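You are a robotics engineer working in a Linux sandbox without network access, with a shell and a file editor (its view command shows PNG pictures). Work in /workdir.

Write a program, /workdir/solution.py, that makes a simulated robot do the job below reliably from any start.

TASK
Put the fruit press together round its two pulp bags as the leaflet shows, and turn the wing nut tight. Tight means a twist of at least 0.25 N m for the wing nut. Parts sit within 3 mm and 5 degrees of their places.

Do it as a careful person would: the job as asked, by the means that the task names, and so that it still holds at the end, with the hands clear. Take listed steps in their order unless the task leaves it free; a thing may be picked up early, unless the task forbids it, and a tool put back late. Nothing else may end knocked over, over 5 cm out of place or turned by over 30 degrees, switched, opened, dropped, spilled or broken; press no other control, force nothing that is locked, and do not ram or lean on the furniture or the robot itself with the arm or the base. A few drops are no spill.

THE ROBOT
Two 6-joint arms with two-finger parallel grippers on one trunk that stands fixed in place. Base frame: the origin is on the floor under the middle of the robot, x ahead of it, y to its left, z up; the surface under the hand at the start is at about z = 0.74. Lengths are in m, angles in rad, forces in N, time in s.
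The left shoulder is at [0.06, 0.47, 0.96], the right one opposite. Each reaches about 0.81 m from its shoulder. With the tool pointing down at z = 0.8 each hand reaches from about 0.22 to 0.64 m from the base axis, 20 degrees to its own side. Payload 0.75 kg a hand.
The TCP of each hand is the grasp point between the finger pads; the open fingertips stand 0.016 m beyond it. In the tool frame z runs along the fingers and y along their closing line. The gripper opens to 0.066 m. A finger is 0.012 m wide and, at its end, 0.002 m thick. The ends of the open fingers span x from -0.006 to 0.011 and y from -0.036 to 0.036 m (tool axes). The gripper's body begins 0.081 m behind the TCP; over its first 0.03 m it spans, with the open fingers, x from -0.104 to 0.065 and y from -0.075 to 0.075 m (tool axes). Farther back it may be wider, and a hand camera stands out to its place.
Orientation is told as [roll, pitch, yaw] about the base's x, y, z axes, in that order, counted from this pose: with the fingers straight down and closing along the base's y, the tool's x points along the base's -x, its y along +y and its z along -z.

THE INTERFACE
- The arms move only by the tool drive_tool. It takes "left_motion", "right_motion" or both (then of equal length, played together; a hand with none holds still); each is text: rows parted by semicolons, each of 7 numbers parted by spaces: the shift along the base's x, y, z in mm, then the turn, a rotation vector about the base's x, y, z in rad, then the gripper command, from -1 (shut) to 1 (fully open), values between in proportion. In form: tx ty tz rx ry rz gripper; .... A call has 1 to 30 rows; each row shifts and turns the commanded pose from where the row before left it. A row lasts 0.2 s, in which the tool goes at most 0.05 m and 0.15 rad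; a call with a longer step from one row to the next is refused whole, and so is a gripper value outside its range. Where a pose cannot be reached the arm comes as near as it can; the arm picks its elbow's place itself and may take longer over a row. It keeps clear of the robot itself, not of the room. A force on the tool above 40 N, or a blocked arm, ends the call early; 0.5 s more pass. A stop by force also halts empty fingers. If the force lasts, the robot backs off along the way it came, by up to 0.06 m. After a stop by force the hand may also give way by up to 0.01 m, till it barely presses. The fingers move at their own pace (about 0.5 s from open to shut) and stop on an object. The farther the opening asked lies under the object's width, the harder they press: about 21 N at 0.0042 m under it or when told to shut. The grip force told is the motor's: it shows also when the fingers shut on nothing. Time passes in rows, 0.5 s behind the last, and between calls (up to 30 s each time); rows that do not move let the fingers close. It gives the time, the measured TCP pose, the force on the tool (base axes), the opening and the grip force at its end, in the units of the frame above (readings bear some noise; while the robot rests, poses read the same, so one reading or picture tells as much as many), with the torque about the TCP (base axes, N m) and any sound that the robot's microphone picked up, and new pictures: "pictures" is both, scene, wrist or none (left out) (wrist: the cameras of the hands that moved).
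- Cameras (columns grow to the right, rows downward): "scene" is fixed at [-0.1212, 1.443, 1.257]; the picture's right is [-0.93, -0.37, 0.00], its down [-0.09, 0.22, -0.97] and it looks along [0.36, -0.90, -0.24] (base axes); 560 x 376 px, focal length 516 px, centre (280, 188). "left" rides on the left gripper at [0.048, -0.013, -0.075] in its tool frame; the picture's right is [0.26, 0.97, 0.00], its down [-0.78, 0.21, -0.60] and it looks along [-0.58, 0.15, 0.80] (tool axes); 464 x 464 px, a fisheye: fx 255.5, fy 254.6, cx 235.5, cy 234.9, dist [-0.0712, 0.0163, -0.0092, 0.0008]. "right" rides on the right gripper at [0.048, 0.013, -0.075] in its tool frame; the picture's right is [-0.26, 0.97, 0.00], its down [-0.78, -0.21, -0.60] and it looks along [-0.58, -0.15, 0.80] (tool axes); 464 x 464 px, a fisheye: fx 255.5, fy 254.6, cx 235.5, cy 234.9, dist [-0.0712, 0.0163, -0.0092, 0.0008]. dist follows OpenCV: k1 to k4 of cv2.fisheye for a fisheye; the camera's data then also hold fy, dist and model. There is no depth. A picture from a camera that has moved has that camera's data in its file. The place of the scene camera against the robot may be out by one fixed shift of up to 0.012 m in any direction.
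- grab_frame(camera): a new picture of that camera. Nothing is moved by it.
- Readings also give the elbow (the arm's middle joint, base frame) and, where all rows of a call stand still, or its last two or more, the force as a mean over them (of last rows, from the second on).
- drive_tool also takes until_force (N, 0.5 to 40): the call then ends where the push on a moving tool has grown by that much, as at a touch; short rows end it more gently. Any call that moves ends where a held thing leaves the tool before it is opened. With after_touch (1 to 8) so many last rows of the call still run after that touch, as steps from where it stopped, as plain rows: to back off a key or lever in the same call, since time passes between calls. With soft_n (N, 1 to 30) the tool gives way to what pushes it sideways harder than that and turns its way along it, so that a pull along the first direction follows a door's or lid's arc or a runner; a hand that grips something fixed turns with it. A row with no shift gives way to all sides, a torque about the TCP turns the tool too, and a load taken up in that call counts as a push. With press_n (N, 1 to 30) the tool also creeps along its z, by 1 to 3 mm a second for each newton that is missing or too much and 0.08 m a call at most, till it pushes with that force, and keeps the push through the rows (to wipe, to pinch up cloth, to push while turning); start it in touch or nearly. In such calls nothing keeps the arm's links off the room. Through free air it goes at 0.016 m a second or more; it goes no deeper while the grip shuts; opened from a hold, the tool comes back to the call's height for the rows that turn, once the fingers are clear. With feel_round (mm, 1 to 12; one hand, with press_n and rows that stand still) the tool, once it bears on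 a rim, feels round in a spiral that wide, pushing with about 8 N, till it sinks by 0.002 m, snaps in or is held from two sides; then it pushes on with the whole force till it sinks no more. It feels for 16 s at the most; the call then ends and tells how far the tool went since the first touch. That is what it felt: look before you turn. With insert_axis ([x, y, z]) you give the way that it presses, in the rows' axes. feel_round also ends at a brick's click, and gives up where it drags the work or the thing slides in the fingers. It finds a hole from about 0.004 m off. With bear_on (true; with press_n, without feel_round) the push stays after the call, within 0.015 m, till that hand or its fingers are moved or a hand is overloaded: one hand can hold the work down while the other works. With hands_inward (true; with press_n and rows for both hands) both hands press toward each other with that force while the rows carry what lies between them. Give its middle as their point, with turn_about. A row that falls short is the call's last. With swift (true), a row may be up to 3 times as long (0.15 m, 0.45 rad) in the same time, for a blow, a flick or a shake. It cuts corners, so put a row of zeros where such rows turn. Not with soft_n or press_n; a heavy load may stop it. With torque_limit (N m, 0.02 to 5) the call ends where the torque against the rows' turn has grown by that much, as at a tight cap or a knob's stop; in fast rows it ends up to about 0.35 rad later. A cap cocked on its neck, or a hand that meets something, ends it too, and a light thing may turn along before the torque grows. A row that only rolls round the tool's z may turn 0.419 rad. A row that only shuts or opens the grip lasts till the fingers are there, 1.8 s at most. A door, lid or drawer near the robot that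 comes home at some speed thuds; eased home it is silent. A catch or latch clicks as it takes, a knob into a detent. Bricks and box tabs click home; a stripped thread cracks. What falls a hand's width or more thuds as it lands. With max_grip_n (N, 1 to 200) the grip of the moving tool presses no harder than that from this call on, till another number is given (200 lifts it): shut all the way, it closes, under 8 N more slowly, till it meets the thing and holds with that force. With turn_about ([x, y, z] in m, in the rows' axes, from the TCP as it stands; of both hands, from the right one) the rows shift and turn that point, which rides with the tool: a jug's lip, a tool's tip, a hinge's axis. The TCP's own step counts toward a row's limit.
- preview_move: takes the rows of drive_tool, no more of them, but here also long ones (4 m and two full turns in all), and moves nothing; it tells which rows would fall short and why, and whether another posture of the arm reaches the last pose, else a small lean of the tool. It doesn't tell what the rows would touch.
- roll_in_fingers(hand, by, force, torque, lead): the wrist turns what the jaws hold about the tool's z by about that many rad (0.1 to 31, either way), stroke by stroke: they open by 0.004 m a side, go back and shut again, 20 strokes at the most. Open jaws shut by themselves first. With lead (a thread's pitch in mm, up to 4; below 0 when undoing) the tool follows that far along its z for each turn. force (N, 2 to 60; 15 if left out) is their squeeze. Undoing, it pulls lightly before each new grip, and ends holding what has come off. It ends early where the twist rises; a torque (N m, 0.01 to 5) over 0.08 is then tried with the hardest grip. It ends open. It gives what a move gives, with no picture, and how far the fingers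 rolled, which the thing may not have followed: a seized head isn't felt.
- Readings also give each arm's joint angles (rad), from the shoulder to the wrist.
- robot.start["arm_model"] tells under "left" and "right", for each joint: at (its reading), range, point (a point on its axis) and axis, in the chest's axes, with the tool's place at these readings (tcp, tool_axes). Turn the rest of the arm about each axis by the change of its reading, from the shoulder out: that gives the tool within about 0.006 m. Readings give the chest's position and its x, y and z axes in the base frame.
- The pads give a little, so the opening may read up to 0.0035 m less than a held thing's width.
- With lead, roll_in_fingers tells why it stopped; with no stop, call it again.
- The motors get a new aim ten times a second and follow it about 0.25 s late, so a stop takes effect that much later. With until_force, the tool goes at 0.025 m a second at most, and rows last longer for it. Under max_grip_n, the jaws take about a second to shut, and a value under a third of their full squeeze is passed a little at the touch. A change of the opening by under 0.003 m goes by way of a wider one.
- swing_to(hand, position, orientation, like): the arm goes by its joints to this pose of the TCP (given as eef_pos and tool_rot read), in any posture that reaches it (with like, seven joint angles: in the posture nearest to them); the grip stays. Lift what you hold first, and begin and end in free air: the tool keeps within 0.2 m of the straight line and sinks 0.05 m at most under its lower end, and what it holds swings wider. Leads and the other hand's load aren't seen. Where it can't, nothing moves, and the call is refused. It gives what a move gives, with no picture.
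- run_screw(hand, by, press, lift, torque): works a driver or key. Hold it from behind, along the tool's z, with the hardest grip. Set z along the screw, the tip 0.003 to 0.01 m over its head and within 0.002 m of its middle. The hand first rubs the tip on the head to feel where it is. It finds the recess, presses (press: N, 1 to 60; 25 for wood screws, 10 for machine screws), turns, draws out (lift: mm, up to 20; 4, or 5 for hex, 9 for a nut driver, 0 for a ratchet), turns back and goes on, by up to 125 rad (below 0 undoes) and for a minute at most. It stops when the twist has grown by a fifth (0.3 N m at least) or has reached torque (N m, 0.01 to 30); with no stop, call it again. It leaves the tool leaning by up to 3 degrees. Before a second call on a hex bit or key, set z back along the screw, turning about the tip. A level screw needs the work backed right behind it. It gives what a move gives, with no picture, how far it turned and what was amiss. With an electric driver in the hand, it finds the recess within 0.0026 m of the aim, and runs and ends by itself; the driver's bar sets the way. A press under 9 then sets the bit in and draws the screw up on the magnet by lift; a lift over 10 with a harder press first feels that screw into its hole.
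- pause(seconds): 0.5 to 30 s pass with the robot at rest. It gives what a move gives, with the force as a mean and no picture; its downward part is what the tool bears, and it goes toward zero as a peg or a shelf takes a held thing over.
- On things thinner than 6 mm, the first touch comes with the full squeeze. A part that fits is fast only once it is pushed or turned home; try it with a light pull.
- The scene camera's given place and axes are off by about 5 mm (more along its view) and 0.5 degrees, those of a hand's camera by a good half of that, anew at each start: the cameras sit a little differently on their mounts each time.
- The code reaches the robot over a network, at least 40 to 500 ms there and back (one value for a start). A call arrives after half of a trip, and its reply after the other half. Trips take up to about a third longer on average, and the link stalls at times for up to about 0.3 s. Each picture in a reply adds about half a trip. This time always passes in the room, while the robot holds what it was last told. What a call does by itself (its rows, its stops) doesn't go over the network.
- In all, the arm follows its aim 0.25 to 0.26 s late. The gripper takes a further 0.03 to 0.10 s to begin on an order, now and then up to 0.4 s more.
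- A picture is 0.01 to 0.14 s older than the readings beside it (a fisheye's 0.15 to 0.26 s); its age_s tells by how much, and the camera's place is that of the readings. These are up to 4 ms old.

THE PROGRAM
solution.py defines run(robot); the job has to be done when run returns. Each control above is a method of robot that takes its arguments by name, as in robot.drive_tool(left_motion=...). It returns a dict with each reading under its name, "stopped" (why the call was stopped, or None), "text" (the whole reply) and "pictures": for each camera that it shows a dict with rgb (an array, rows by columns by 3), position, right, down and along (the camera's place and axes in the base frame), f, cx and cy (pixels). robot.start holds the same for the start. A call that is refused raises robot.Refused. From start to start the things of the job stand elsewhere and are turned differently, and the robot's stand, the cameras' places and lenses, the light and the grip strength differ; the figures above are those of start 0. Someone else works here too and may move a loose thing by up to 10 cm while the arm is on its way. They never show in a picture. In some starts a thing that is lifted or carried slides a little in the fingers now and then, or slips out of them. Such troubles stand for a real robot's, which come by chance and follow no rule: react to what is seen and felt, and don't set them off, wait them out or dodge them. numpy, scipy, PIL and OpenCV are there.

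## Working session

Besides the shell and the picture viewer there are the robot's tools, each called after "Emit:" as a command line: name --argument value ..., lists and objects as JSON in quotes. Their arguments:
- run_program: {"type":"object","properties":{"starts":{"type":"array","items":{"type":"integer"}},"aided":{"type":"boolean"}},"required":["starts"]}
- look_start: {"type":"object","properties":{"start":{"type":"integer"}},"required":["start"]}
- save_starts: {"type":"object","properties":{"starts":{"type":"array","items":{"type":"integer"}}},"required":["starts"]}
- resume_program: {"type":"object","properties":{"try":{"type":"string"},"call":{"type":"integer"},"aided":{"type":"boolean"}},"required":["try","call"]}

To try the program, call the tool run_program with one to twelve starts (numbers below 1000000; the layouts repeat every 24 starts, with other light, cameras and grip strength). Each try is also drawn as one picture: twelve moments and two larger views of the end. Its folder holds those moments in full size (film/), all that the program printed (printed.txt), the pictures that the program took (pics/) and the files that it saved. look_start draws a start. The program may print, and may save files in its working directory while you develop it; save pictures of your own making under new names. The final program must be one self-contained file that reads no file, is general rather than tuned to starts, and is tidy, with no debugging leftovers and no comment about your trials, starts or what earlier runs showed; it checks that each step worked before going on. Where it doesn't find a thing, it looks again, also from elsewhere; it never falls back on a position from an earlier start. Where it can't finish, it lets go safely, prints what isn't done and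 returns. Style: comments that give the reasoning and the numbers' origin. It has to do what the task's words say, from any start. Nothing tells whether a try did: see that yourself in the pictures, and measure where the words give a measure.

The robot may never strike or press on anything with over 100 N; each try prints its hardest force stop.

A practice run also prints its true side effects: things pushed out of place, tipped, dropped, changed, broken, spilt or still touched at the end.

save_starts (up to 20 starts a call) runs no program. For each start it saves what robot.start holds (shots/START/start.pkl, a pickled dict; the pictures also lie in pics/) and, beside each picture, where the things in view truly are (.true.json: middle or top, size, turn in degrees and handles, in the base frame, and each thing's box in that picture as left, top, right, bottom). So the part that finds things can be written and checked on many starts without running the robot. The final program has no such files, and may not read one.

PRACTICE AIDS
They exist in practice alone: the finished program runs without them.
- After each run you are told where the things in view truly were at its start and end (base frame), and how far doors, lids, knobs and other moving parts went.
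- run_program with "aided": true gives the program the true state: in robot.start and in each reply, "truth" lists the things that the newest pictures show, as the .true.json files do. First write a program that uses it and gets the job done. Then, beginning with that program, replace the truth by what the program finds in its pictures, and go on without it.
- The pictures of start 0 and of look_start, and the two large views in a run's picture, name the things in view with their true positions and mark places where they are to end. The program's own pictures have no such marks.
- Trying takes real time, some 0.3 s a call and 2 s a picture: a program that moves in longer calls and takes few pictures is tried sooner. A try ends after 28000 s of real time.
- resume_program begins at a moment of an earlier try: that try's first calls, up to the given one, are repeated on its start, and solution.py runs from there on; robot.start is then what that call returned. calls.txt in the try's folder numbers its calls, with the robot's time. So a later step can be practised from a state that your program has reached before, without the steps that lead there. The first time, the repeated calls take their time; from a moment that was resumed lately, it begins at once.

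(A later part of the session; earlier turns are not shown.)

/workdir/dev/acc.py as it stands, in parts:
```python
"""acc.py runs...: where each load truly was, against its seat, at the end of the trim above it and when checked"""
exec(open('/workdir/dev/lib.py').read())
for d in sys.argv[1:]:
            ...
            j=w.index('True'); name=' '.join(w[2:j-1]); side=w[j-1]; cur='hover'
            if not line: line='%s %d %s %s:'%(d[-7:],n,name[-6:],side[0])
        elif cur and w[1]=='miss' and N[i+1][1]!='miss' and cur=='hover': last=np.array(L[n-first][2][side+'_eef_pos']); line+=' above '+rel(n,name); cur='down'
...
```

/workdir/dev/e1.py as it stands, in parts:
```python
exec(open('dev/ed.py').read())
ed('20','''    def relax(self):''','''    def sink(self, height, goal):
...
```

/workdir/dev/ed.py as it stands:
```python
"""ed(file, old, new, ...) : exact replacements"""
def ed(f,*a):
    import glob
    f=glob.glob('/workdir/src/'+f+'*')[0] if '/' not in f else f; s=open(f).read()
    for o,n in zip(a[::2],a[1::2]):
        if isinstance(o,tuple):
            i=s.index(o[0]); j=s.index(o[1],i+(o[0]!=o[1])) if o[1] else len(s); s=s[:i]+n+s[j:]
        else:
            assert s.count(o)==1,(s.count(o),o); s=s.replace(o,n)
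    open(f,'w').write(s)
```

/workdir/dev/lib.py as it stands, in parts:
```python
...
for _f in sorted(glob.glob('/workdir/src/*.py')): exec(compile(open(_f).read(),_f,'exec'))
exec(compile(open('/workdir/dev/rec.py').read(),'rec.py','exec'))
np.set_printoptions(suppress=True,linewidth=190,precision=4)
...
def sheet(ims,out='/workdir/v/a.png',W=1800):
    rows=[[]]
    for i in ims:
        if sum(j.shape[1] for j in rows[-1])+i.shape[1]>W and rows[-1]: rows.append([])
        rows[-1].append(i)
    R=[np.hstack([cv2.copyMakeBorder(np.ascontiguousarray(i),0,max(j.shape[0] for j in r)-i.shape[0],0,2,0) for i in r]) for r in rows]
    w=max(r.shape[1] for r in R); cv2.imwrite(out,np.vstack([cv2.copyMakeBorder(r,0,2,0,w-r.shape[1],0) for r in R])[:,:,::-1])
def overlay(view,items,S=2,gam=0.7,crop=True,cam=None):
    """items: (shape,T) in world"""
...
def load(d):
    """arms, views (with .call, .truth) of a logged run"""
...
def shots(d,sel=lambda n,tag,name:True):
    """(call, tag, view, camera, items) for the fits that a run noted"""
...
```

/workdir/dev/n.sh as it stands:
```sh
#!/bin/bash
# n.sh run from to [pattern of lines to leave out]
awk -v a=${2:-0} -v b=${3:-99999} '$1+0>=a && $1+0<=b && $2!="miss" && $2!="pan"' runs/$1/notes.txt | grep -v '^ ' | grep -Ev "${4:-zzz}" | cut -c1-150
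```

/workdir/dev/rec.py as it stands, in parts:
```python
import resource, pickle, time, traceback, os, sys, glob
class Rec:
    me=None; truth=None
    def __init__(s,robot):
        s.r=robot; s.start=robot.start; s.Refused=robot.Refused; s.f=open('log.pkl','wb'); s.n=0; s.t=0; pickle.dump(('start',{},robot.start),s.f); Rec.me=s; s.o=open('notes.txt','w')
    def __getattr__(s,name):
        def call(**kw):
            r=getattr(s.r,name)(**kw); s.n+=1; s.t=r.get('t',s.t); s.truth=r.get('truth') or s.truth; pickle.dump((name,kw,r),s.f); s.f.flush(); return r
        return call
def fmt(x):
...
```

Emit:
resume_program --try "020_start20" --call 566 --aided true

```text
start 20: the program ran to its end; ended at 1323 s after 291 calls; force stops 0; side effects: none; picture: runs/025_start20/film.png
truly, at the start (base frame, m): press pan middle [0.49, -0.036, 0.84], turned -86.0 degrees; drain screen middle [0.348, -0.28, 0.761], turned -137.0 degrees; pulp bag middle [0.434, 0.34, 0.79], turned -92.0 degrees; pulp bag middle [0.429, 0.196, 0.79], turned -92.0 degrees; stave middle [0.588, 0.37, 0.805], turned -92.0 degrees; stave middle [0.585, 0.298, 0.805], turned -92.0 degrees; stave middle [0.582, 0.226, 0.805], turned -92.0 degrees; stave middle [0.58, 0.154, 0.805], turned -92.0 degrees; stave middle [0.523, 0.373, 0.805], turned -92.0 degrees; stave middle [0.52, 0.301, 0.805], turned -92.0 degrees; stave middle [0.517, 0.229, 0.805], turned -92.0 degrees; stave middle [0.515, 0.157, 0.805], turned -92.0 degrees; basket hoop middle [0.608, -0.39, 0.77], turned -162.0 degrees; pressing plate middle [0.376, -0.464, 0.775], turned -113.0 degrees; thrust washer middle [0.309, 0.228, 0.753], turned -33.0 degrees; wing nut middle [0.33, 0.399, 0.768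], turned 36.0 degrees
truly, at the end (base frame, m): press pan middle [0.339, -0.076, 0.84], turned -98.0 degrees; pulp bag middle [0.328, -0.076, 0.828], turned 82.0 degrees; pulp bag middle [0.383, -0.085, 0.828], turned -102.0 degrees; stave middle [0.393, -0.128, 0.84], turned -143.0 degrees; stave middle [0.404, -0.04, 0.84], turned -53.0 degrees; stave middle [0.305, -0.116, 0.84], turned -53.0 degrees; stave middle [0.416, -0.087, 0.84], turned -98.0 degrees; stave middle [0.293, -0.07, 0.84], turned -98.0 degrees; stave middle [0.346, -0.14, 0.84], turned 172.0 degrees; stave middle [0.316, -0.028, 0.84], turned -143.0 degrees; stave middle [0.363, -0.016, 0.84], turned -8.0 degrees; basket hoop middle [0.355, -0.077, 0.897], turned -98.0 degrees; pressing plate middle [0.354, -0.078, 0.893], turned -43.0 degrees; thrust washer middle [0.353, -0.079, 0.921], turned -5.0 degrees; wing nut middle [0.355, -0.078, 0.942], turned 149.0 degrees; muslin middle [0.4, -0.733, 0.759], its own corners [[0.305, -0.773, 0.741], [0.348, -0.7, 0.741], [0.453, -0.709, 0.741], [0.394, -0.804, 0.742]], 23% lying open
True 0
```

```bash
cd /workdir; dev/n.sh 025_start20 0 9999 "down|push" | cut -c1-140
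```

```text
566 resumed /workdir/runs/020_start20/state_566.pkl
566 checkpoint wing nut t 0 cpu 0.601 MB 169
566 next wing nut [1.3] [1.3] 0
570 pick wing nut left 9 0.471 0.92 117 [0.0 -0.6 -1.0 -0.8 -2.9 3.1]
570    true pick [-4.3 -1.8 2.7] yaw 0 tilt 0 0.5
577 shut 0.0315 0.032 [0.0 0.5 0.8 6.0 3.1 0.4]
579 held  0.788 0.798 91 [-0.5 0.2 -0.2 4.2 -0.5 -4.5]
579    true held [-4.1 -1.2 2.3] yaw 0 tilt 1 0.9
579 put wing nut left True 0.149 0
583 held  0.737 0.777 91 [-0.1 0.0 0.2 -0.7 -9.0 5.8]
583    true held [-4.5 -0.5 1.7] yaw 0 tilt 1 0.4
590 caught -0.005 [-0.7 0.6 0.4 2.1 12.4 4.4] (-1.0 -4.9 9.9)
600 check 3
600 checkpoint stroke t 910.1 cpu 1.5 MB 169
605 nut 0.447 0.866 122 [0.1 0.0 193.6] 0.00445
605    true nut [-4.4 0.7 1.5] yaw 0 tilt 0 0.6
622 stroke 0.0795 0.0315 [0.111 0.082 0.041 0.061 0.051 0.002 0.062 0.042 0.082 0.022 0.061 0.031]
625 checkpoint stroke t 956.1 cpu 1.7 MB 169
627 nut 0.581 0.846 122 [0.3 -0.5 192.8] 0.0067
627    true nut [-4.4 0.6 1.7] yaw 1 tilt 0 0.5
643 stroke 0.0998 0.0315 [0.041 0.031 0.032 0.012 0.032 0.062 0.082 0.021 0.051]
646 checkpoint stroke t 988.5 cpu 2.0 MB 169
648 nut 0.561 0.855 122 [0.3 -0.5 191.9] -0.000659
648    true nut [-4.6 0.9 1.5] yaw 0 tilt 0 0.3
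663 stroke 0.0906 0.0315 [0.020 0.019 0.070 0.020 0.071 0.042 0.021 0.040 0.070]
666 checkpoint stroke t 1020.1 cpu 2.2 MB 169
668 nut 0.54 0.844 122 [0.4 -0.5 190.7] -0.00335
668    true nut [-4.4 0.4 1.8] yaw 0 tilt 0 0.2
686 stroke 0.0899 0.0315 [0.120 0.060 0.060 0.031 0.050 0.050 0.060 0.070 0.069]
689 checkpoint stroke t 1054.1 cpu 2.5 MB 169
691 nut 0.544 0.85 122 [0.2 -0.5 190.1] -0.00661
691    true nut [-4.6 0.4 1.4] yaw 0 tilt 0 0.4
705 stroke 0.1 0.0315 [0.040 0.001 0.060 0.070 0.040 0.041 0.031 0.011 0.050]
708 checkpoint stroke t 1084.7 cpu 2.7 MB 169
710 nut 0.589 0.858 122 [0.1 -0.4 189.2] -0.00615
710    true nut [-4.5 0.7 1.5] yaw 0 tilt 0 0.3
725 stroke 0.1 0.0315 [0.061 0.021 0.020 0.040 0.020 0.019 0.050 0.060 0.070]
728 checkpoint stroke t 1116.2 cpu 3.0 MB 169
730 nut 0.511 0.818 122 [0.1 -0.4 188.5] 0.000123
730    true nut [-4.8 0.7 1.2] yaw 0 tilt 0 0.3
745 stroke 0.12 0.0315 [0.001 -0.010 -0.022 -0.031 -0.011 -0.011 -0.001 0.040 0.049]
748 checkpoint stroke t 1147.7 cpu 3.2 MB 169
750 nut 0.566 0.862 123 [0.2 -0.5 187.4] 0.00393
750    true nut [-4.6 0.5 1.2] yaw 1 tilt 0 0.5
765 stroke 0.119 0.0315 [0.064 0.034 0.023 -0.010 -0.040 0.029 0.041 0.032 0.042]
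768 checkpoint stroke t 1179.3 cpu 3.5 MB 169
770 nut 0.555 0.866 122 [0.1 -0.4 186.6] 0.00786
770    true nut [-4.6 0.5 1.1] yaw 0 tilt 0 0.5
785 stroke 0.121 0.0315 [0.002 0.011 0.001 0.030 0.019 0.041 0.021 0.012 0.093]
788 checkpoint stroke t 1210.5 cpu 3.8 MB 169
790 nut 0.521 0.794 122 [0.3 -0.4 185.2] 0.0155
790    true nut [-4.4 0.4 1.5] yaw 0 tilt 0 0.2
804 stroke 0.0998 0.0315 [0.040 0.030 0.040 0.030 0.080 0.051 0.039 0.028 0.060]
807 checkpoint stroke t 1240.9 cpu 4.0 MB 169
809 nut 0.596 0.869 121 [-0.1 -0.5 185.4] 0.00129
809    true nut [-4.4 0.6 1.5] yaw 0 tilt 0 0.7
824 stroke 0.0806 0.0315 [0.051 0.084 0.093 0.064 0.053 0.042 0.071 0.060 0.069]
827 checkpoint stroke t 1272.3 cpu 4.3 MB 169
829 nut 0.514 0.765 122 [-0.1 -0.6 184.0] -0.00106
829    true nut [-4.5 0.3 1.9] yaw 0 tilt 0 0.6
845 stroke 0.101 0.0306 [0.051 0.030 0.021 0.060 0.030 0.050 0.220 0.250 0.219 0.438]
855 check 3
855 checkpoint end t 1315.5 cpu 4.9 MB 169
```

Emit:
run_program --starts '[240,243,244,245,246,248,249,250]' --aided true

```text
start 240: the program ran to its end; ended at 1656 s after 1067 calls; force stops 0; side effects: none; picture: runs/026_start240/film.png
truly, at the start (base frame, m): press pan middle [0.473, -0.02, 0.84], turned -91.0 degrees; drain screen middle [0.36, -0.321, 0.761], turned 174.0 degrees; pulp bag middle [0.682, 0.37, 0.78], turned -34.0 degrees; pulp bag middle [0.296, 0.02, 0.78], turned -92.0 degrees; stave middle [0.593, 0.369, 0.805], turned -91.0 degrees; stave middle [0.592, 0.297, 0.805], turned -91.0 degrees; stave middle [0.591, 0.225, 0.805], turned -91.0 degrees; stave middle [0.59, 0.153, 0.805], turned -91.0 degrees; stave middle [0.528, 0.37, 0.805], turned -91.0 degrees; stave middle [0.527, 0.298, 0.805], turned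 -91.0 degrees; stave middle [0.526, 0.226, 0.805], turned -91.0 degrees; stave middle [0.525, 0.154, 0.805], turned -91.0 degrees; basket hoop middle [0.518, -0.308, 0.77], turned -93.0 degrees; pressing plate middle [0.424, -0.447, 0.775], turned -4.0 degrees; thrust washer middle [0.406, 0.165, 0.753], turned 64.0 degrees; wing nut middle [0.336, 0.385, 0.768], turned -45.0 degrees
truly, at the end (base frame, m): press pan middle [0.337, -0.047, 0.84], turned -97.0 degrees; pulp bag middle [0.382, -0.052, 0.828], turned -100.0 degrees; pulp bag middle [0.329, -0.047, 0.828], turned 82.0 degrees; stave middle [0.304, -0.088, 0.84], turned -52.0 degrees; stave middle [0.291, -0.042, 0.84], turned -97.0 degrees; stave middle [0.414, -0.056, 0.84], turned -97.0 degrees; stave middle [0.392, -0.098, 0.84], turned -142.0 degrees; stave middle [0.346, -0.111, 0.84], turned -7.0 degrees; stave middle [0.402, -0.01, 0.84], turned -51.0 degrees; stave middle [0.36, 0.013, 0.84], turned -6.0 degrees; stave middle [0.314, 0.0, 0.84], turned -142.0 degrees; basket hoop middle [0.352, -0.049, 0.897], turned 84.0 degrees; pressing plate middle [0.354, -0.048, 0.893], turned 37.0 degrees; thrust washer middle [0.354, -0.048, 0.921], turned 67.0 degrees; wing nut middle [0.353, -0.049, 0.942], turned -36.0 degrees; muslin middle [0.4, -0.733, 0.759], its own corners [[0.305, -0.773, 0.741], [0.348, -0.7, 0.741], [0.454, -0.708, 0.741], [0.394, -0.804, 0.742]], 23% lying open
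True 7

start 243: the program ran to its end; ended at 1013 s after 655 calls; force stops 0; side effects: none; picture: runs/026_start243/film.png
truly, at the start (base frame, m): press pan middle [0.534, 0.061, 0.84], turned -91.0 degrees; drain screen middle [0.438, -0.191, 0.761], turned -180.0 degrees; pulp bag middle [0.722, 0.46, 0.78], turned 138.0 degrees; pulp bag middle [0.476, 0.422, 0.79], turned 120.0 degrees; stave middle [0.64, 0.468, 0.805], turned -90.0 degrees; stave middle [0.64, 0.396, 0.805], turned -90.0 degrees; stave middle [0.64, 0.324, 0.805], turned -90.0 degrees; stave middle [0.64, 0.252, 0.805], turned -90.0 degrees; stave middle [0.575, 0.468, 0.805], turned -90.0 degrees; stave middle [0.575, 0.396, 0.805], turned -90.0 degrees; stave middle [0.575, 0.324, 0.805], turned -90.0 degrees; stave middle [0.575, 0.252, 0.805], turned -90.0 degrees; basket hoop middle [0.622, -0.257, 0.77], turned -116.0 degrees; pressing plate middle [0.375, -0.378, 0.772], turned 12.0 degrees; thrust washer middle [0.347, 0.127, 0.743], turned -164.0 degrees; wing nut middle [0.404, 0.522, 0.763], turned 8.0 degrees
truly, at the end (base frame, m): press pan middle [0.36, 0.098, 0.84], turned -79.0 degrees; pulp bag middle [0.348, 0.096, 0.828], turned 105.0 degrees; pulp bag middle [0.401, 0.107, 0.828], turned -81.0 degrees; stave middle [0.41, 0.152, 0.84], turned 146.0 degrees; stave middle [0.363, 0.162, 0.84], turned -169.0 degrees; stave middle [0.427, 0.066, 0.84], turned -124.0 degrees; stave middle [0.323, 0.135, 0.84], turned -124.0 degrees; stave middle [0.387, 0.039, 0.84], turned -169.0 degrees; stave middle [0.314, 0.089, 0.84], turned -79.0 degrees; stave middle [0.34, 0.048, 0.84], turned -34.0 degrees; stave middle [0.437, 0.112, 0.84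], turned -79.0 degrees; basket hoop middle [0.376, 0.1, 0.897], turned -79.0 degrees; pressing plate middle [0.376, 0.101, 0.893], turned 132.0 degrees; thrust washer middle [0.376, 0.101, 0.921], turned -162.0 degrees; wing nut middle [0.411, 0.524, 0.755], turned 5.0 degrees; muslin middle [0.45, -0.633, 0.759], its own corners [[0.355, -0.673, 0.741], [0.398, -0.6, 0.741], [0.503, -0.608, 0.741], [0.444, -0.704, 0.742]], 23% lying open
wing nut 11

start 244: the program ran to its end; ended at 1407 s after 723 calls; force stops 0; side effects: none; picture: runs/026_start244/film.png
truly, at the start (base frame, m): press pan middle [0.51, -0.075, 0.84], turned 98.0 degrees; drain screen middle [0.366, -0.319, 0.761], turned 105.0 degrees; pulp bag middle [0.477, 0.369, 0.788], turned -112.0 degrees; pulp bag middle [0.481, 0.192, 0.79], turned -103.0 degrees; stave middle [0.64, 0.318, 0.805], turned -90.0 degrees; stave middle [0.64, 0.246, 0.805], turned -90.0 degrees; stave middle [0.64, 0.174, 0.805], turned -90.0 degrees; stave middle [0.64, 0.102, 0.805], turned -90.0 degrees; stave middle [0.575, 0.318, 0.805], turned -90.0 degrees; stave middle [0.575, 0.246, 0.805], turned -90.0 degrees; stave middle [0.575, 0.174, 0.805], turned -90.0 degrees; stave middle [0.575, 0.102, 0.805], turned -90.0 degrees; basket hoop middle [0.587, -0.364, 0.77], turned 82.0 degrees; pressing plate middle [0.38, -0.504, 0.775], turned -30.0 degrees; thrust washer middle [0.327, 0.154, 0.743], turned -66.0 degrees; wing nut middle [0.652, 0.396, 0.758], turned -43.0 degrees
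truly, at the end (base frame, m): press pan middle [0.434, -0.112, 0.84], turned 98.0 degrees; pulp bag middle [0.394, -0.118, 0.828], turned 98.0 degrees; stave middle [0.457, -0.064, 0.84], turned -37.0 degrees; stave middle [0.369, -0.076, 0.84], turned -127.0 degrees; stave middle [0.411, -0.052, 0.84], turned -172.0 degrees; stave middle [0.469, -0.151, 0.84], turned -127.0 degrees; stave middle [0.481, -0.105, 0.84], turned -82.0 degrees; stave middle [0.428, -0.175, 0.84], turned -172.0 degrees; stave middle [0.357, -0.122, 0.84], turned -82.0 degrees; stave middle [0.382, -0.164, 0.84], turned -37.0 degrees; basket hoop middle [0.419, -0.113, 0.897], turned 99.0 degrees; pressing plate middle [0.419, -0.114, 0.893], turned 27.0 degrees; thrust washer middle [0.419, -0.115, 0.921], turned -127.0 degrees; wing nut middle [0.652, 0.396, 0.758], turned -43.0 degrees; muslin middle [0.45, -0.783, 0.759], its own corners [[0.355, -0.823, 0.741], [0.398, -0.75, 0.741], [0.503, -0.759, 0.741], [0.444, -0.854, 0.742]], 23% lying open
wing nut 5

start 245: the program ran to its end; ended at 28374 s after 11482 calls; force stops 0; side effects: pr stave2 on the floor; picture: runs/026_start245/film.png
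truly, at the start (base frame, m): press pan middle [0.492, -0.017, 0.84], turned -85.0 degrees; drain screen middle [0.302, -0.247, 0.761], turned -168.0 degrees; pulp bag middle [0.324, 0.33, 0.79], turned 145.0 degrees; pulp bag middle [0.673, 0.286, 0.78], turned 147.0 degrees; stave middle [0.593, 0.37, 0.805], turned -90.0 degrees; stave middle [0.593, 0.298, 0.805], turned -90.0 degrees; stave middle [0.593, 0.226, 0.805], turned -90.0 degrees; stave middle [0.593, 0.154, 0.805], turned -90.0 degrees; stave middle [0.528, 0.37, 0.805], turned -90.0 degrees; stave middle [0.528, 0.298, 0.805], turned -90.0 degrees; stave middle [0.528, 0.226, 0.805], turned -90.0 degrees; stave middle [0.528, 0.154, 0.805], turned -90.0 degrees; basket hoop middle [0.527, -0.341, 0.77], turned -105.0 degrees; pressing plate middle [0.324, -0.434, 0.775], turned 145.0 degrees; thrust washer middle [0.305, -0.085, 0.743], turned -164.0 degrees; wing nut middle [0.469, 0.423, 0.758], turned -4.0 degrees
truly, at the end (base frame, m): press pan middle [0.337, -0.065, 0.84], turned -94.0 degrees; pulp bag middle [0.326, -0.061, 0.828], turned 86.0 degrees; pulp bag middle [0.382, -0.069, 0.828], turned -98.0 degrees; stave middle [0.557, 0.443, 0.744], turned 150.0 degrees; stave middle [0.492, 0.295, 0.784], turned -119.0 degrees; stave middle [0.222, -0.16, 0.004], turned -62.0 degrees; stave middle [0.48, 0.152, 0.784], turned 87.0 degrees; stave middle [0.425, 0.337, 0.805], turned -96.0 degrees; stave middle [0.435, 0.302, 0.8], turned -91.0 degrees; stave middle [0.408, 0.2, 0.809], turned -97.0 degrees; stave middle [0.423, 0.161, 0.795], turned -72.0 degrees; basket hoop middle [0.527, -0.341, 0.77], turned -105.0 degrees; pressing plate middle [0.324, -0.434, 0.775], turned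 145.0 degrees; thrust washer middle [0.552, -0.498, 0.743], turned 136.0 degrees; wing nut middle [0.47, 0.428, 0.758], turned 0.0 degrees; muslin middle [0.4, -0.733, 0.759], its own corners [[0.305, -0.773, 0.741], [0.348, -0.7, 0.741], [0.454, -0.708, 0.741], [0.394, -0.804, 0.742]], 23% lying open
stave 8

start 246: the program ran to its end; ended at 11786 s after 5309 calls; force stops 0; side effects: none; picture: runs/026_start246/film.png
truly, at the start (base frame, m): press pan middle [0.458, -0.133, 0.84], turned -93.0 degrees; drain screen middle [0.344, -0.338, 0.761], turned -104.0 degrees; pulp bag middle [0.682, 0.189, 0.78], turned -66.0 degrees; pulp bag middle [0.323, 0.17, 0.79], turned -124.0 degrees; stave middle [0.59, 0.268, 0.805], turned -90.0 degrees; stave middle [0.59, 0.196, 0.805], turned -90.0 degrees; stave middle [0.59, 0.124, 0.805], turned -90.0 degrees; stave middle [0.59, 0.052, 0.805], turned -90.0 degrees; stave middle [0.525, 0.268, 0.805], turned -90.0 degrees; stave middle [0.525, 0.196, 0.805], turned -90.0 degrees; stave middle [0.525, 0.124, 0.805], turned -90.0 degrees; stave middle [0.525, 0.052, 0.805], turned -90.0 degrees; basket hoop middle [0.53, -0.386, 0.77], turned -91.0 degrees; pressing plate middle [0.43, -0.562, 0.775], turned -131.0 degrees; thrust washer middle [0.417, 0.322, 0.749], turned -122.0 degrees; wing nut middle [0.33, 0.303, 0.768], turned 78.0 degrees
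truly, at the end (base frame, m): press pan middle [0.392, -0.126, 0.84], turned -96.0 degrees; pulp bag middle [0.379, -0.121, 0.828], turned 78.0 degrees; pulp bag middle [0.435, -0.13, 0.828], turned -95.0 degrees; stave middle [0.36, -0.166, 0.84], turned -51.0 degrees; stave middle [0.346, -0.121, 0.84], turned 84.0 degrees; stave middle [0.369, -0.08, 0.84], turned -141.0 degrees; stave middle [0.447, -0.176, 0.84], turned -141.0 degrees; stave middle [0.414, -0.066, 0.84], turned -6.0 degrees; stave middle [0.467, -0.135, 0.841], turned -96.0 degrees; stave middle [0.472, -0.104, 0.842], turned -51.0 degrees; stave middle [0.401, -0.189, 0.84], turned 174.0 degrees; basket hoop middle [0.406, -0.13, 0.906], turned -102.0 degrees; pressing plate middle [0.408, -0.126, 0.893], turned -77.0 degrees; thrust washer middle [0.408, -0.126, 0.921], turned 95.0 degrees; wing nut middle [0.407, -0.127, 0.942], turned -32.0 degrees; muslin middle [0.4, -0.833, 0.759], its own corners [[0.305, -0.873, 0.741], [0.348, -0.8, 0.741], [0.454, -0.808, 0.741], [0.394, -0.904, 0.742]], 23% lying open
True 7

start 248: the program ran to its end; ended at 1949 s after 1026 calls; force stops 0; side effects: none; picture: runs/026_start248/film.png
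truly, at the start (base frame, m): press pan middle [0.5, 0.02, 0.84], turned -90.0 degrees; drain screen middle [0.324, -0.199, 0.761], turned -126.0 degrees; pulp bag middle [0.284, 0.432, 0.787], turned 139.0 degrees; pulp bag middle [0.334, 0.102, 0.78], turned 95.0 degrees; stave middle [0.59, 0.418, 0.805], turned -90.0 degrees; stave middle [0.59, 0.346, 0.805], turned -90.0 degrees; stave middle [0.59, 0.274, 0.805], turned -90.0 degrees; stave middle [0.59, 0.202, 0.805], turned -90.0 degrees; stave middle [0.525, 0.418, 0.805], turned -90.0 degrees; stave middle [0.525, 0.346, 0.805], turned -90.0 degrees; stave middle [0.525, 0.274, 0.805], turned -90.0 degrees; stave middle [0.525, 0.202, 0.805], turned -90.0 degrees; basket hoop middle [0.528, -0.353, 0.77], turned 103.0 degrees; pressing plate middle [0.364, -0.404, 0.775], turned -83.0 degrees; thrust washer middle [0.438, 0.406, 0.753], turned -164.0 degrees; wing nut middle [0.597, 0.501, 0.758], turned -38.0 degrees
truly, at the end (base frame, m): press pan middle [0.345, 0.07, 0.84], turned -82.0 degrees; stave middle [0.323, 0.022, 0.84], turned -37.0 degrees; stave middle [0.369, 0.01, 0.84], turned 8.0 degrees; stave middle [0.41, 0.034, 0.84], turned -127.0 degrees; stave middle [0.31, 0.109, 0.84], turned -127.0 degrees; stave middle [0.298, 0.063, 0.84], turned -82.0 degrees; stave middle [0.351, 0.134, 0.84], turned -172.0 degrees; stave middle [0.422, 0.08, 0.84], turned -82.0 degrees; basket hoop middle [0.36, 0.073, 0.897], turned 98.0 degrees; pressing plate middle [0.361, 0.073, 0.893], turned -97.0 degrees; thrust washer middle [0.361, 0.072, 0.921], turned 155.0 degrees; wing nut middle [0.36, 0.072, 0.942], turned 163.0 degrees; muslin middle [0.4, -0.683, 0.759], its own corners [[0.305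, -0.723, 0.741], [0.348, -0.65, 0.741], [0.453, -0.658, 0.741], [0.394, -0.754, 0.742]], 23% lying open
True 3

start 249: the program ran to its end; ended at 1465 s after 910 calls; force stops 0; side effects: none; picture: runs/026_start249/film.png
truly, at the start (base frame, m): press pan middle [0.538, 0.01, 0.84], turned -91.0 degrees; drain screen middle [0.42, -0.238, 0.761], turned 91.0 degrees; pulp bag middle [0.541, 0.497, 0.78], turned -161.0 degrees; pulp bag middle [0.482, 0.204, 0.79], turned 113.0 degrees; stave middle [0.64, 0.418, 0.805], turned -90.0 degrees; stave middle [0.64, 0.346, 0.805], turned -90.0 degrees; stave middle [0.64, 0.274, 0.805], turned -90.0 degrees; stave middle [0.64, 0.202, 0.805], turned -90.0 degrees; stave middle [0.575, 0.418, 0.805], turned -90.0 degrees; stave middle [0.575, 0.346, 0.805], turned -90.0 degrees; stave middle [0.575, 0.274, 0.805], turned -90.0 degrees; stave middle [0.575, 0.202, 0.805], turned -90.0 degrees; basket hoop middle [0.621, -0.336, 0.77], turned -86.0 degrees; pressing plate middle [0.393, -0.402, 0.775], turned 11.0 degrees; thrust washer middle [0.328, 0.142, 0.743], turned 174.0 degrees; wing nut middle [0.379, 0.391, 0.768], turned 34.0 degrees
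truly, at the end (base frame, m): press pan middle [0.371, 0.074, 0.84], turned -85.0 degrees; stave middle [0.381, 0.138, 0.84], turned -175.0 degrees; stave middle [0.435, 0.036, 0.84], turned -130.0 degrees; stave middle [0.338, 0.115, 0.84], turned -130.0 degrees; stave middle [0.346, 0.028, 0.84], turned -40.0 degrees; stave middle [0.324, 0.07, 0.84], turned -85.0 degrees; stave middle [0.449, 0.082, 0.84], turned -85.0 degrees; stave middle [0.392, 0.013, 0.84], turned 5.0 degrees; basket hoop middle [0.386, 0.076, 0.897], turned -85.0 degrees; pressing plate middle [0.387, 0.075, 0.893], turned 10.0 degrees; thrust washer middle [0.387, 0.075, 0.921], turned -175.0 degrees; wing nut middle [0.386, 0.076, 0.942], turned -20.0 degrees; muslin middle [0.45, -0.683, 0.759], its own corners [[0.355, -0.723, 0.741], [0.398, -0.65, 0.741], [0.503, -0.658, 0.741], [0.444, -0.754, 0.742]], 23% lying open
True 0

start 250: the program ran to its end; ended at 1524 s after 985 calls; force stops 2, the hardest at 43 N; side effects: none; picture: runs/026_start250/film.png
truly, at the start (base frame, m): press pan middle [0.436, -0.092, 0.84], turned -87.0 degrees; drain screen middle [0.279, -0.293, 0.761], turned 12.0 degrees; pulp bag middle [0.374, 0.295, 0.79], turned -95.0 degrees; pulp bag middle [0.481, 0.397, 0.78], turned 4.0 degrees; stave middle [0.54, 0.318, 0.805], turned -90.0 degrees; stave middle [0.54, 0.246, 0.805], turned -90.0 degrees; stave middle [0.54, 0.174, 0.805], turned -90.0 degrees; stave middle [0.54, 0.102, 0.805], turned -90.0 degrees; stave middle [0.475, 0.318, 0.805], turned -90.0 degrees; stave middle [0.475, 0.246, 0.805], turned -90.0 degrees; stave middle [0.475, 0.174, 0.805], turned -90.0 degrees; stave middle [0.475, 0.102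, 0.805], turned -90.0 degrees; basket hoop middle [0.48, -0.325, 0.77], turned -90.0 degrees; pressing plate middle [0.328, -0.513, 0.774], turned -76.0 degrees; thrust washer middle [0.287, 0.063, 0.752], turned -94.0 degrees; wing nut middle [0.398, 0.128, 0.768], turned 124.0 degrees
truly, at the end (base frame, m): press pan middle [0.397, -0.091, 0.84], turned -86.0 degrees; wing nut middle [0.412, -0.09, 0.942], turned 156.0 degrees; muslin middle [0.35, -0.783, 0.759], its own corners [[0.255, -0.823, 0.741], [0.298, -0.75, 0.741], [0.403, -0.759, 0.741], [0.344, -0.854, 0.742]], 23% lying open
True 4
```

```bash
cd /workdir; for d in runs/026*; do echo $d $(stat -c '%y' $d/notes.txt | cut -c12-19) $(grep checkpoint $d/notes.txt | tail -1); grep TROUBLE $d/notes.txt | cut -c1-110; done
```

```text
runs/026_start240 05:57:51 1065 checkpoint end t 1649.2 cpu 65.8 MB 284
118 TROUBLE the right arm stopped (stopped in row 13 (right hand): the held thing left the tool; the commanded
124 TROUBLE the pan is not where it was
140 TROUBLE the right arm stopped (stopped in row 17 (right hand): the held thing left the tool; the commanded
146 TROUBLE the pan is not where it was
163 TROUBLE the right arm stopped (stopped in row 7 (right hand): the arm was blocked; the commanded pose is n
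169 TROUBLE the pan is not where it was
653 TROUBLE the basket hoop is not where it was
runs/026_start243 05:44:23 653 checkpoint end t 1007.2 cpu 58.6 MB 270
163 TROUBLE no room to put the pulp bag down
165 TROUBLE no room to put the pulp bag down
167 TROUBLE no room to put the pulp bag down
169 TROUBLE no room to put the pulp bag down
189 TROUBLE the pulp bag is not where it was
637 TROUBLE the wing nut was missed by the fingers
647 TROUBLE no hand can take the wing nut there
650 TROUBLE no hand can take the wing nut there
653 TROUBLE no hand can take the wing nut there
653 TROUBLE no hand can take the wing nut there
653 TROUBLE no hand can take the wing nut there
runs/026_start244 05:49:07 721 checkpoint end t 1397.7 cpu 55.2 MB 292
718 TROUBLE no hand can take the wing nut there
721 TROUBLE no hand can take the wing nut there
721 TROUBLE no hand can take the wing nut there
721 TROUBLE no hand can take the wing nut there
721 TROUBLE no hand can take the wing nut there
runs/026_start245 12:31:15 11480 checkpoint end t 28366.2 cpu 7309.3 MB 339
322 TROUBLE the stave is not where it was
4824 TROUBLE the right arm stopped (out of reach)
5125 TROUBLE the left arm stopped (out of reach)
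10439 TROUBLE not to be found: stave, stave
10704 TROUBLE not to be found: stave, stave, stave, stave, stave, stave
10963 TROUBLE not to be found: stave, stave, stave, stave
11216 TROUBLE not to be found: stave, stave, stave, stave, stave
11477 TROUBLE not to be found: stave, stave, stave, stave
runs/026_start246 08:25:48 5307 checkpoint end t 11778.6 cpu 1853.7 MB 295
86 TROUBLE the right arm stopped (stopped in row 20 (right hand): the arm was blocked; the commanded pose is n
92 TROUBLE the pan is not where it was
540 TROUBLE the stave is not where it was
4022 TROUBLE the right arm stopped (out of reach)
4754 TROUBLE no room to put the stave down
4790 TROUBLE no room to put the stave down
5007 TROUBLE the wing nut is not where it was
runs/026_start248 06:03:10 1024 checkpoint end t 1940.7 cpu 62.0 MB 283
195 TROUBLE the drain screen does not go into its place
610 TROUBLE no room to put the basket hoop down
668 TROUBLE the pan is not where it was
runs/026_start249 05:55:22 908 checkpoint end t 1457.6 cpu 82.0 MB 292
runs/026_start250 05:56:00 983 checkpoint end t 1517.0 cpu 51.7 MB 269
126 TROUBLE the pulp bag is not where it was
152 TROUBLE the left arm stopped (stopped in row 2 (left hand): the force on the tool passed its limit at 43 N
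169 TROUBLE the left arm stopped (stopped in row 2 (left hand): the force on the tool passed its limit at 40 N
665 TROUBLE no hand can take the wing nut there
```

```bash
cd /workdir && python - <<'E'
exec(open('dev/ed.py').read())
ed('/workdir/dev/rec.py',"""        def call(**kw):
            r=getattr""","""        def call(**kw):
            if time.time()-BORN>2700 or s.n>1900: raise SystemError('dev cap')
            r=getattr""","class Rec:","BORN=time.time()\nclass Rec:")
E
dev/n.sh 026_start245 285 560 "down|push" | cut -c1-130 | head -70
```

```text
285 pick stave left 6 0.468 0.73 90 [-3.0 1.2 -0.0 6.5 20.9 -4.9]
285    true pick [-2.0 2.4 -0.5] yaw 0 tilt 0 0.5
294 shut 0.008 0.009 [0.5 0.1 2.0 -9.0 2.0 1.4]
296 held SLID 0.688 0.845 62 [0.2 2.0 14.2 -20.6 -57.7 2.3]
296    true held [-3.2 4.3 13.2] yaw 0 tilt 0 3.0
296 put stave left True 0.0238 0
300 held  0.766 0.82 61 [0.1 -0.3 -0.6 5.2 4.3 5.3]
300    true held [-0.7 1.6 14.1] yaw 1 tilt 3 0.3
306 caught -0.005 [-2.6 8.2 -5.4 28.6 5.9 -12.2] (1.2 -4.0 11.9)
316 check 3
322 pick stave right 3 0 0.177 66 [-1.5 -0.7 -0.1 -3.0 -3.1 -56.9]
322    true pick [239.5 216.3 -35.3] yaw 7 tilt 0 0.4
322 TROUBLE the stave is not where it was
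325 checkpoint stave t 609.8 cpu 64.5 MB 286
377 stock ((stave 0.588) (stave 0.558) (stave 0.46) (g nut 0.491)) ()
377 checkpoint stave t 710.7 cpu 91.5 MB 286
429 stock ((stave 0.573) (stave 0.552) (stave 0.556) (stave 0.442)) ()
432 stock ((stave 0.516) (stave 0.588) (stave 0.541) (stave 0.515)) ()
432 checkpoint stave t 869.5 cpu 135.8 MB 286
484 stock ((stave 0.543) (stave 0.594) (stave 0.551) (g nut 0.55) (asher 0.582)) ()
484 checkpoint stave t 982.9 cpu 163.2 MB 286
536 stock ((stave 0.556) (stave 0.533) (g nut 0.526)) ()
536 checkpoint stave t 1096.3 cpu 189.8 MB 286
```

```bash
cd /workdir && dev/n.sh 026_start246 500 800 "down|push" | cut -c1-130 | head -50; ls -la runs/026_start24[56]/log.pkl
```

```text
504 check 3
504 checkpoint stave t 909.7 cpu 47.8 MB 275
504 next stave [1.5 0.4 1.7] [1.5 1.5 1.7] 2
504 relay stave 1.7 0.373
506 pick stave left 9 0.489 0.735 91 [-1.9 0.0 0.4 2.3 14.2 9.9]
506    true pick [-4.0 0.9 0.8] yaw 0 tilt 0 0.8
514 shut 0.0077 0.009 [-2.1 0.1 0.7 -1.1 12.3 -5.6]
516 held SLID 0.609 0.71 64 [17.6 -1.2 -2.3 -4.6 173.6 -12.8]
516    true held [-4.2 -5.0 10.7] yaw -1 tilt 0 9.8
516 put stave left True 0.358 0
519 held SLID 0.53 0.775 66 [-14.9 2.1 17.9 -6.3 -211.4 20.6]
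519    true held [-11.1 7.3 13.8] yaw 0 tilt 9 11.8
519 put stave left True 0.143 0
521 held  0.642 0.69 68 [-0.0 0.3 0.3 2.7 -0.6 11.3]
521    true held [-8.5 4.5 16.0] yaw 0 tilt 3 0.9
526 caught -0.005 [-5.0 4.2 -4.5 18.6 11.7 4.7] (3.2 -3.2 8.8)
536 check 3
540 pick stave right 3 0 0.299 64 [3.3 -0.7 -0.1 -8.3 1.0 53.1]
540    true pick [4.0 -10.8 8.2] yaw -4 tilt 27 0.4
540 TROUBLE the stave is not where it was
543 checkpoint stave t 974.9 cpu 49.3 MB 275
595 stock ((stave 0.472)) ()
595 checkpoint stave t 1073.7 cpu 70.1 MB 276
650 stock ((stave 0.565)) ()
650 checkpoint stave t 1195.0 cpu 90.3 MB 294
702 stock ((stave 0.598) (stave 0.567)) ()
702 checkpoint stave t 1312.2 cpu 110.1 MB 294
754 stock () ()
754 checkpoint stave t 1429.8 cpu 129.0 MB 294
-rw-r--r-- 1 agent agent 3350816480 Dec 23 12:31 runs/026_start245/log.pkl
-rw-r--r-- 1 agent agent 1362490582 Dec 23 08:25 runs/026_start246/log.pkl
```

```bash
cd /workdir && python - <<'E'
import pickle,os
for d,n in (('026_start245',440),('026_start246',660)):
    f=open(f'runs/{d}/log.pkl','rb')
    for i in range(n): pickle.load(f)
    k=f.tell(); f.close(); os.truncate(f'runs/{d}/log.pkl',k)
    for s in os.listdir(f'runs/{d}'):
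        if s.startswith('state_') and int(s[6:-4])>n: os.remove(f'runs/{d}/{s}')
E
rm -rf runs/026_start24[56]/pics
grep -h -A1 "SLID" runs/026_start24[03489]/notes.txt runs/026_start250/notes.txt | grep -v '^--' | cut -c1-100
cat > dev/sv.py <<'E'
"""sv.py scale run:call ...: noted fits of several runs, uncropped"""
exec(open('/workdir/dev/lib.py').read())
S=float(sys.argv[1]); ims=[]; want={}
for a in sys.argv[2:]:
    d,n=a.split(':'); d=d or last; last=d; want.setdefault(d,[]).append(int(n))
for d,ns in want.items():
    for n,tag,v,cam,items in shots(d,lambda n,tag,name:n in ns):
        im=overlay(v,items,S,cam=cam,crop=S>1.3); cv2.putText(im,'%s %d %s'%(d[-3:],n,tag),(2,12),0,.45,(255,255,0)); ims.append(im)
sheet(ims)
E
python dev/sv.py 2.5 026_start245:285 :296 :300 026_start246:506 :516 :519 :521
```

```text
526 held SLID 0.582 0.831 68 [0.2 0.9 0.5 -11.0 6.9 -4.9]
526    true held [-7.8 1.7 0.2] yaw 0 tilt 1 0.6
598 held SLID 0.648 0.81 67 [-1.4 1.1 1.5 -16.7 -5.9 -7.4]
598    true held [-9.1 1.6 0.4] yaw 0 tilt 0 0.4
631 held SLID 0.573 0.83 66 [-1.1 0.3 1.0 -14.1 -10.5 2.0]
631    true held [-9.1 1.7 0.2] yaw 0 tilt 1 0.7
163 held SLID 0.741 0.72 92 [26.1 0.7 16.8 -8.0 443.6 16.3]
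163    true held [-3.4 -0.9 4.1] yaw -1 tilt 1 24.8
175 held SLID 0.607 0.737 94 [-1.7 1.1 9.9 -3.8 0.9 -6.2]
175    true held [-11.6 -11.5 18.8] yaw -1 tilt 25 0.2
543 held SLID 0.575 0.693 78 [-0.2 2.3 -5.4 -89.4 8.2 5.4]
543    true held [3.1 -4.0 -0.7] yaw -1 tilt 4 4.4
611 held SLID 0.751 0.892 59 [1.5 0.0 -4.5 -9.6 195.1 0.6]
611    true held [3.7 -5.8 0.1] yaw 7 tilt 12 12.3
207 held SLID 0.421 0.845 59 [-0.2 1.8 1.9 -8.2 -18.3 10.8]
207    true held [-3.8 -1.5 1.8] yaw 0 tilt 1 2.3
491 held SLID 0.506 0.864 55 [0.1 0.5 -0.1 -0.6 6.0 3.0]
491    true held [-3.6 -2.0 0.3] yaw -1 tilt 1 1.3
502 held SLID 0.587 0.757 57 [7.1 -0.5 -6.3 2.9 146.0 -4.8]
502    true held [-4.6 -2.5 1.8] yaw -1 tilt 2 8.5
505 held SLID 0.598 0.745 62 [0.3 0.3 -0.7 -5.1 18.1 0.2]
505    true held [-4.7 -1.9 2.5] yaw -1 tilt 6 1.3
560 held SLID 0.537 0.652 63 [3.8 2.5 11.9 -16.2 -37.0 20.1]
560    true held [-8.4 -0.2 12.2] yaw 0 tilt 1 2.6
626 held SLID 0.563 0.681 127 [2.4 -1.3 4.5 11.5 65.2 15.9]
626    true held [-6.3 0.7 7.7] yaw 1 tilt 1 4.7
271 held SLID 0.812 0.823 80 [2.2 -2.3 0.2 8.0 20.9 9.1]
271    true held [8.3 -0.2 -0.1] yaw -1 tilt 17 14.5
399 held SLID 0.585 0.806 72 [-2.0 0.6 0.8 -12.8 -15.7 -2.9]
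399    true held [3.9 -3.4 1.7] yaw -1 tilt 0 0.4
485 held SLID 0.658 0.761 69 [-2.1 0.6 0.7 -7.2 -13.4 5.5]
485    true held [4.1 -4.2 1.4] yaw 0 tilt 0 0.7
515 held SLID 0.593 0.716 70 [0.6 -0.4 0.1 6.0 5.9 -7.8]
515    true held [4.7 -3.9 0.9] yaw 0 tilt 0 0.4
547 held SLID 0.507 0.712 68 [-1.6 0.6 0.4 -7.1 -16.0 3.8]
547    true held [5.8 -5.0 0.8] yaw 0 tilt 0 0.7
580 held SLID 0.375 0.699 69 [-10.8 1.4 10.0 -9.7 -109.7 11.3]
580    true held [1.7 0.1 10.7] yaw 0 tilt 6 6.5
95 held SLID 0.81 0.905 58 [2.0 0.3 -4.1 2.1 65.6 -0.1]
95    true held [8.7 -5.1 -0.3] yaw -1 tilt 0 3.7
98 held SLID 0.842 0.945 58 [-0.3 0.2 0.7 -3.5 -41.6 0.2]
98    true held [10.5 -6.5 1.8] yaw -1 tilt 4 2.7
307 held SLID 0.513 0.712 58 [-8.8 1.4 0.7 -8.6 -80.7 0.5]
307    true held [8.2 -3.9 3.6] yaw -1 tilt 5 4.5
387 held SLID 0.827 0.953 58 [-1.7 0.9 0.9 -8.8 -10.5 -5.4]
387    true held [8.8 -5.9 3.1] yaw -1 tilt 1 0.8
464 held SLID 0.751 0.849 58 [-0.1 -0.1 0.6 3.5 4.8 5.5]
464    true held [6.8 -4.3 3.7] yaw 0 tilt 1 0.3
157 held SLID 0.593 0.763 83 [-1.8 0.9 -0.4 -9.2 -61.5 10.6]
157    true held [5.2 -3.5 1.5] yaw -1 tilt 1 3.3
174 held SLID 0.639 0.764 82 [-4.1 -0.8 -1.4 0.4 -45.2 10.3]
174    true held [4.9 -3.4 0.4] yaw 0 tilt 2 2.4
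264 held SLID 0.648 0.867 73 [-1.0 0.9 -0.2 -7.0 -7.8 4.7]
264    true held [6.4 -3.5 0.2] yaw 0 tilt 0 0.5
341 held SLID 0.663 0.77 58 [0.1 0.4 -1.0 -27.0 0.6 -27.0]
341    true held [4.1 -0.9 2.2] yaw -2 tilt 1 0.5
```

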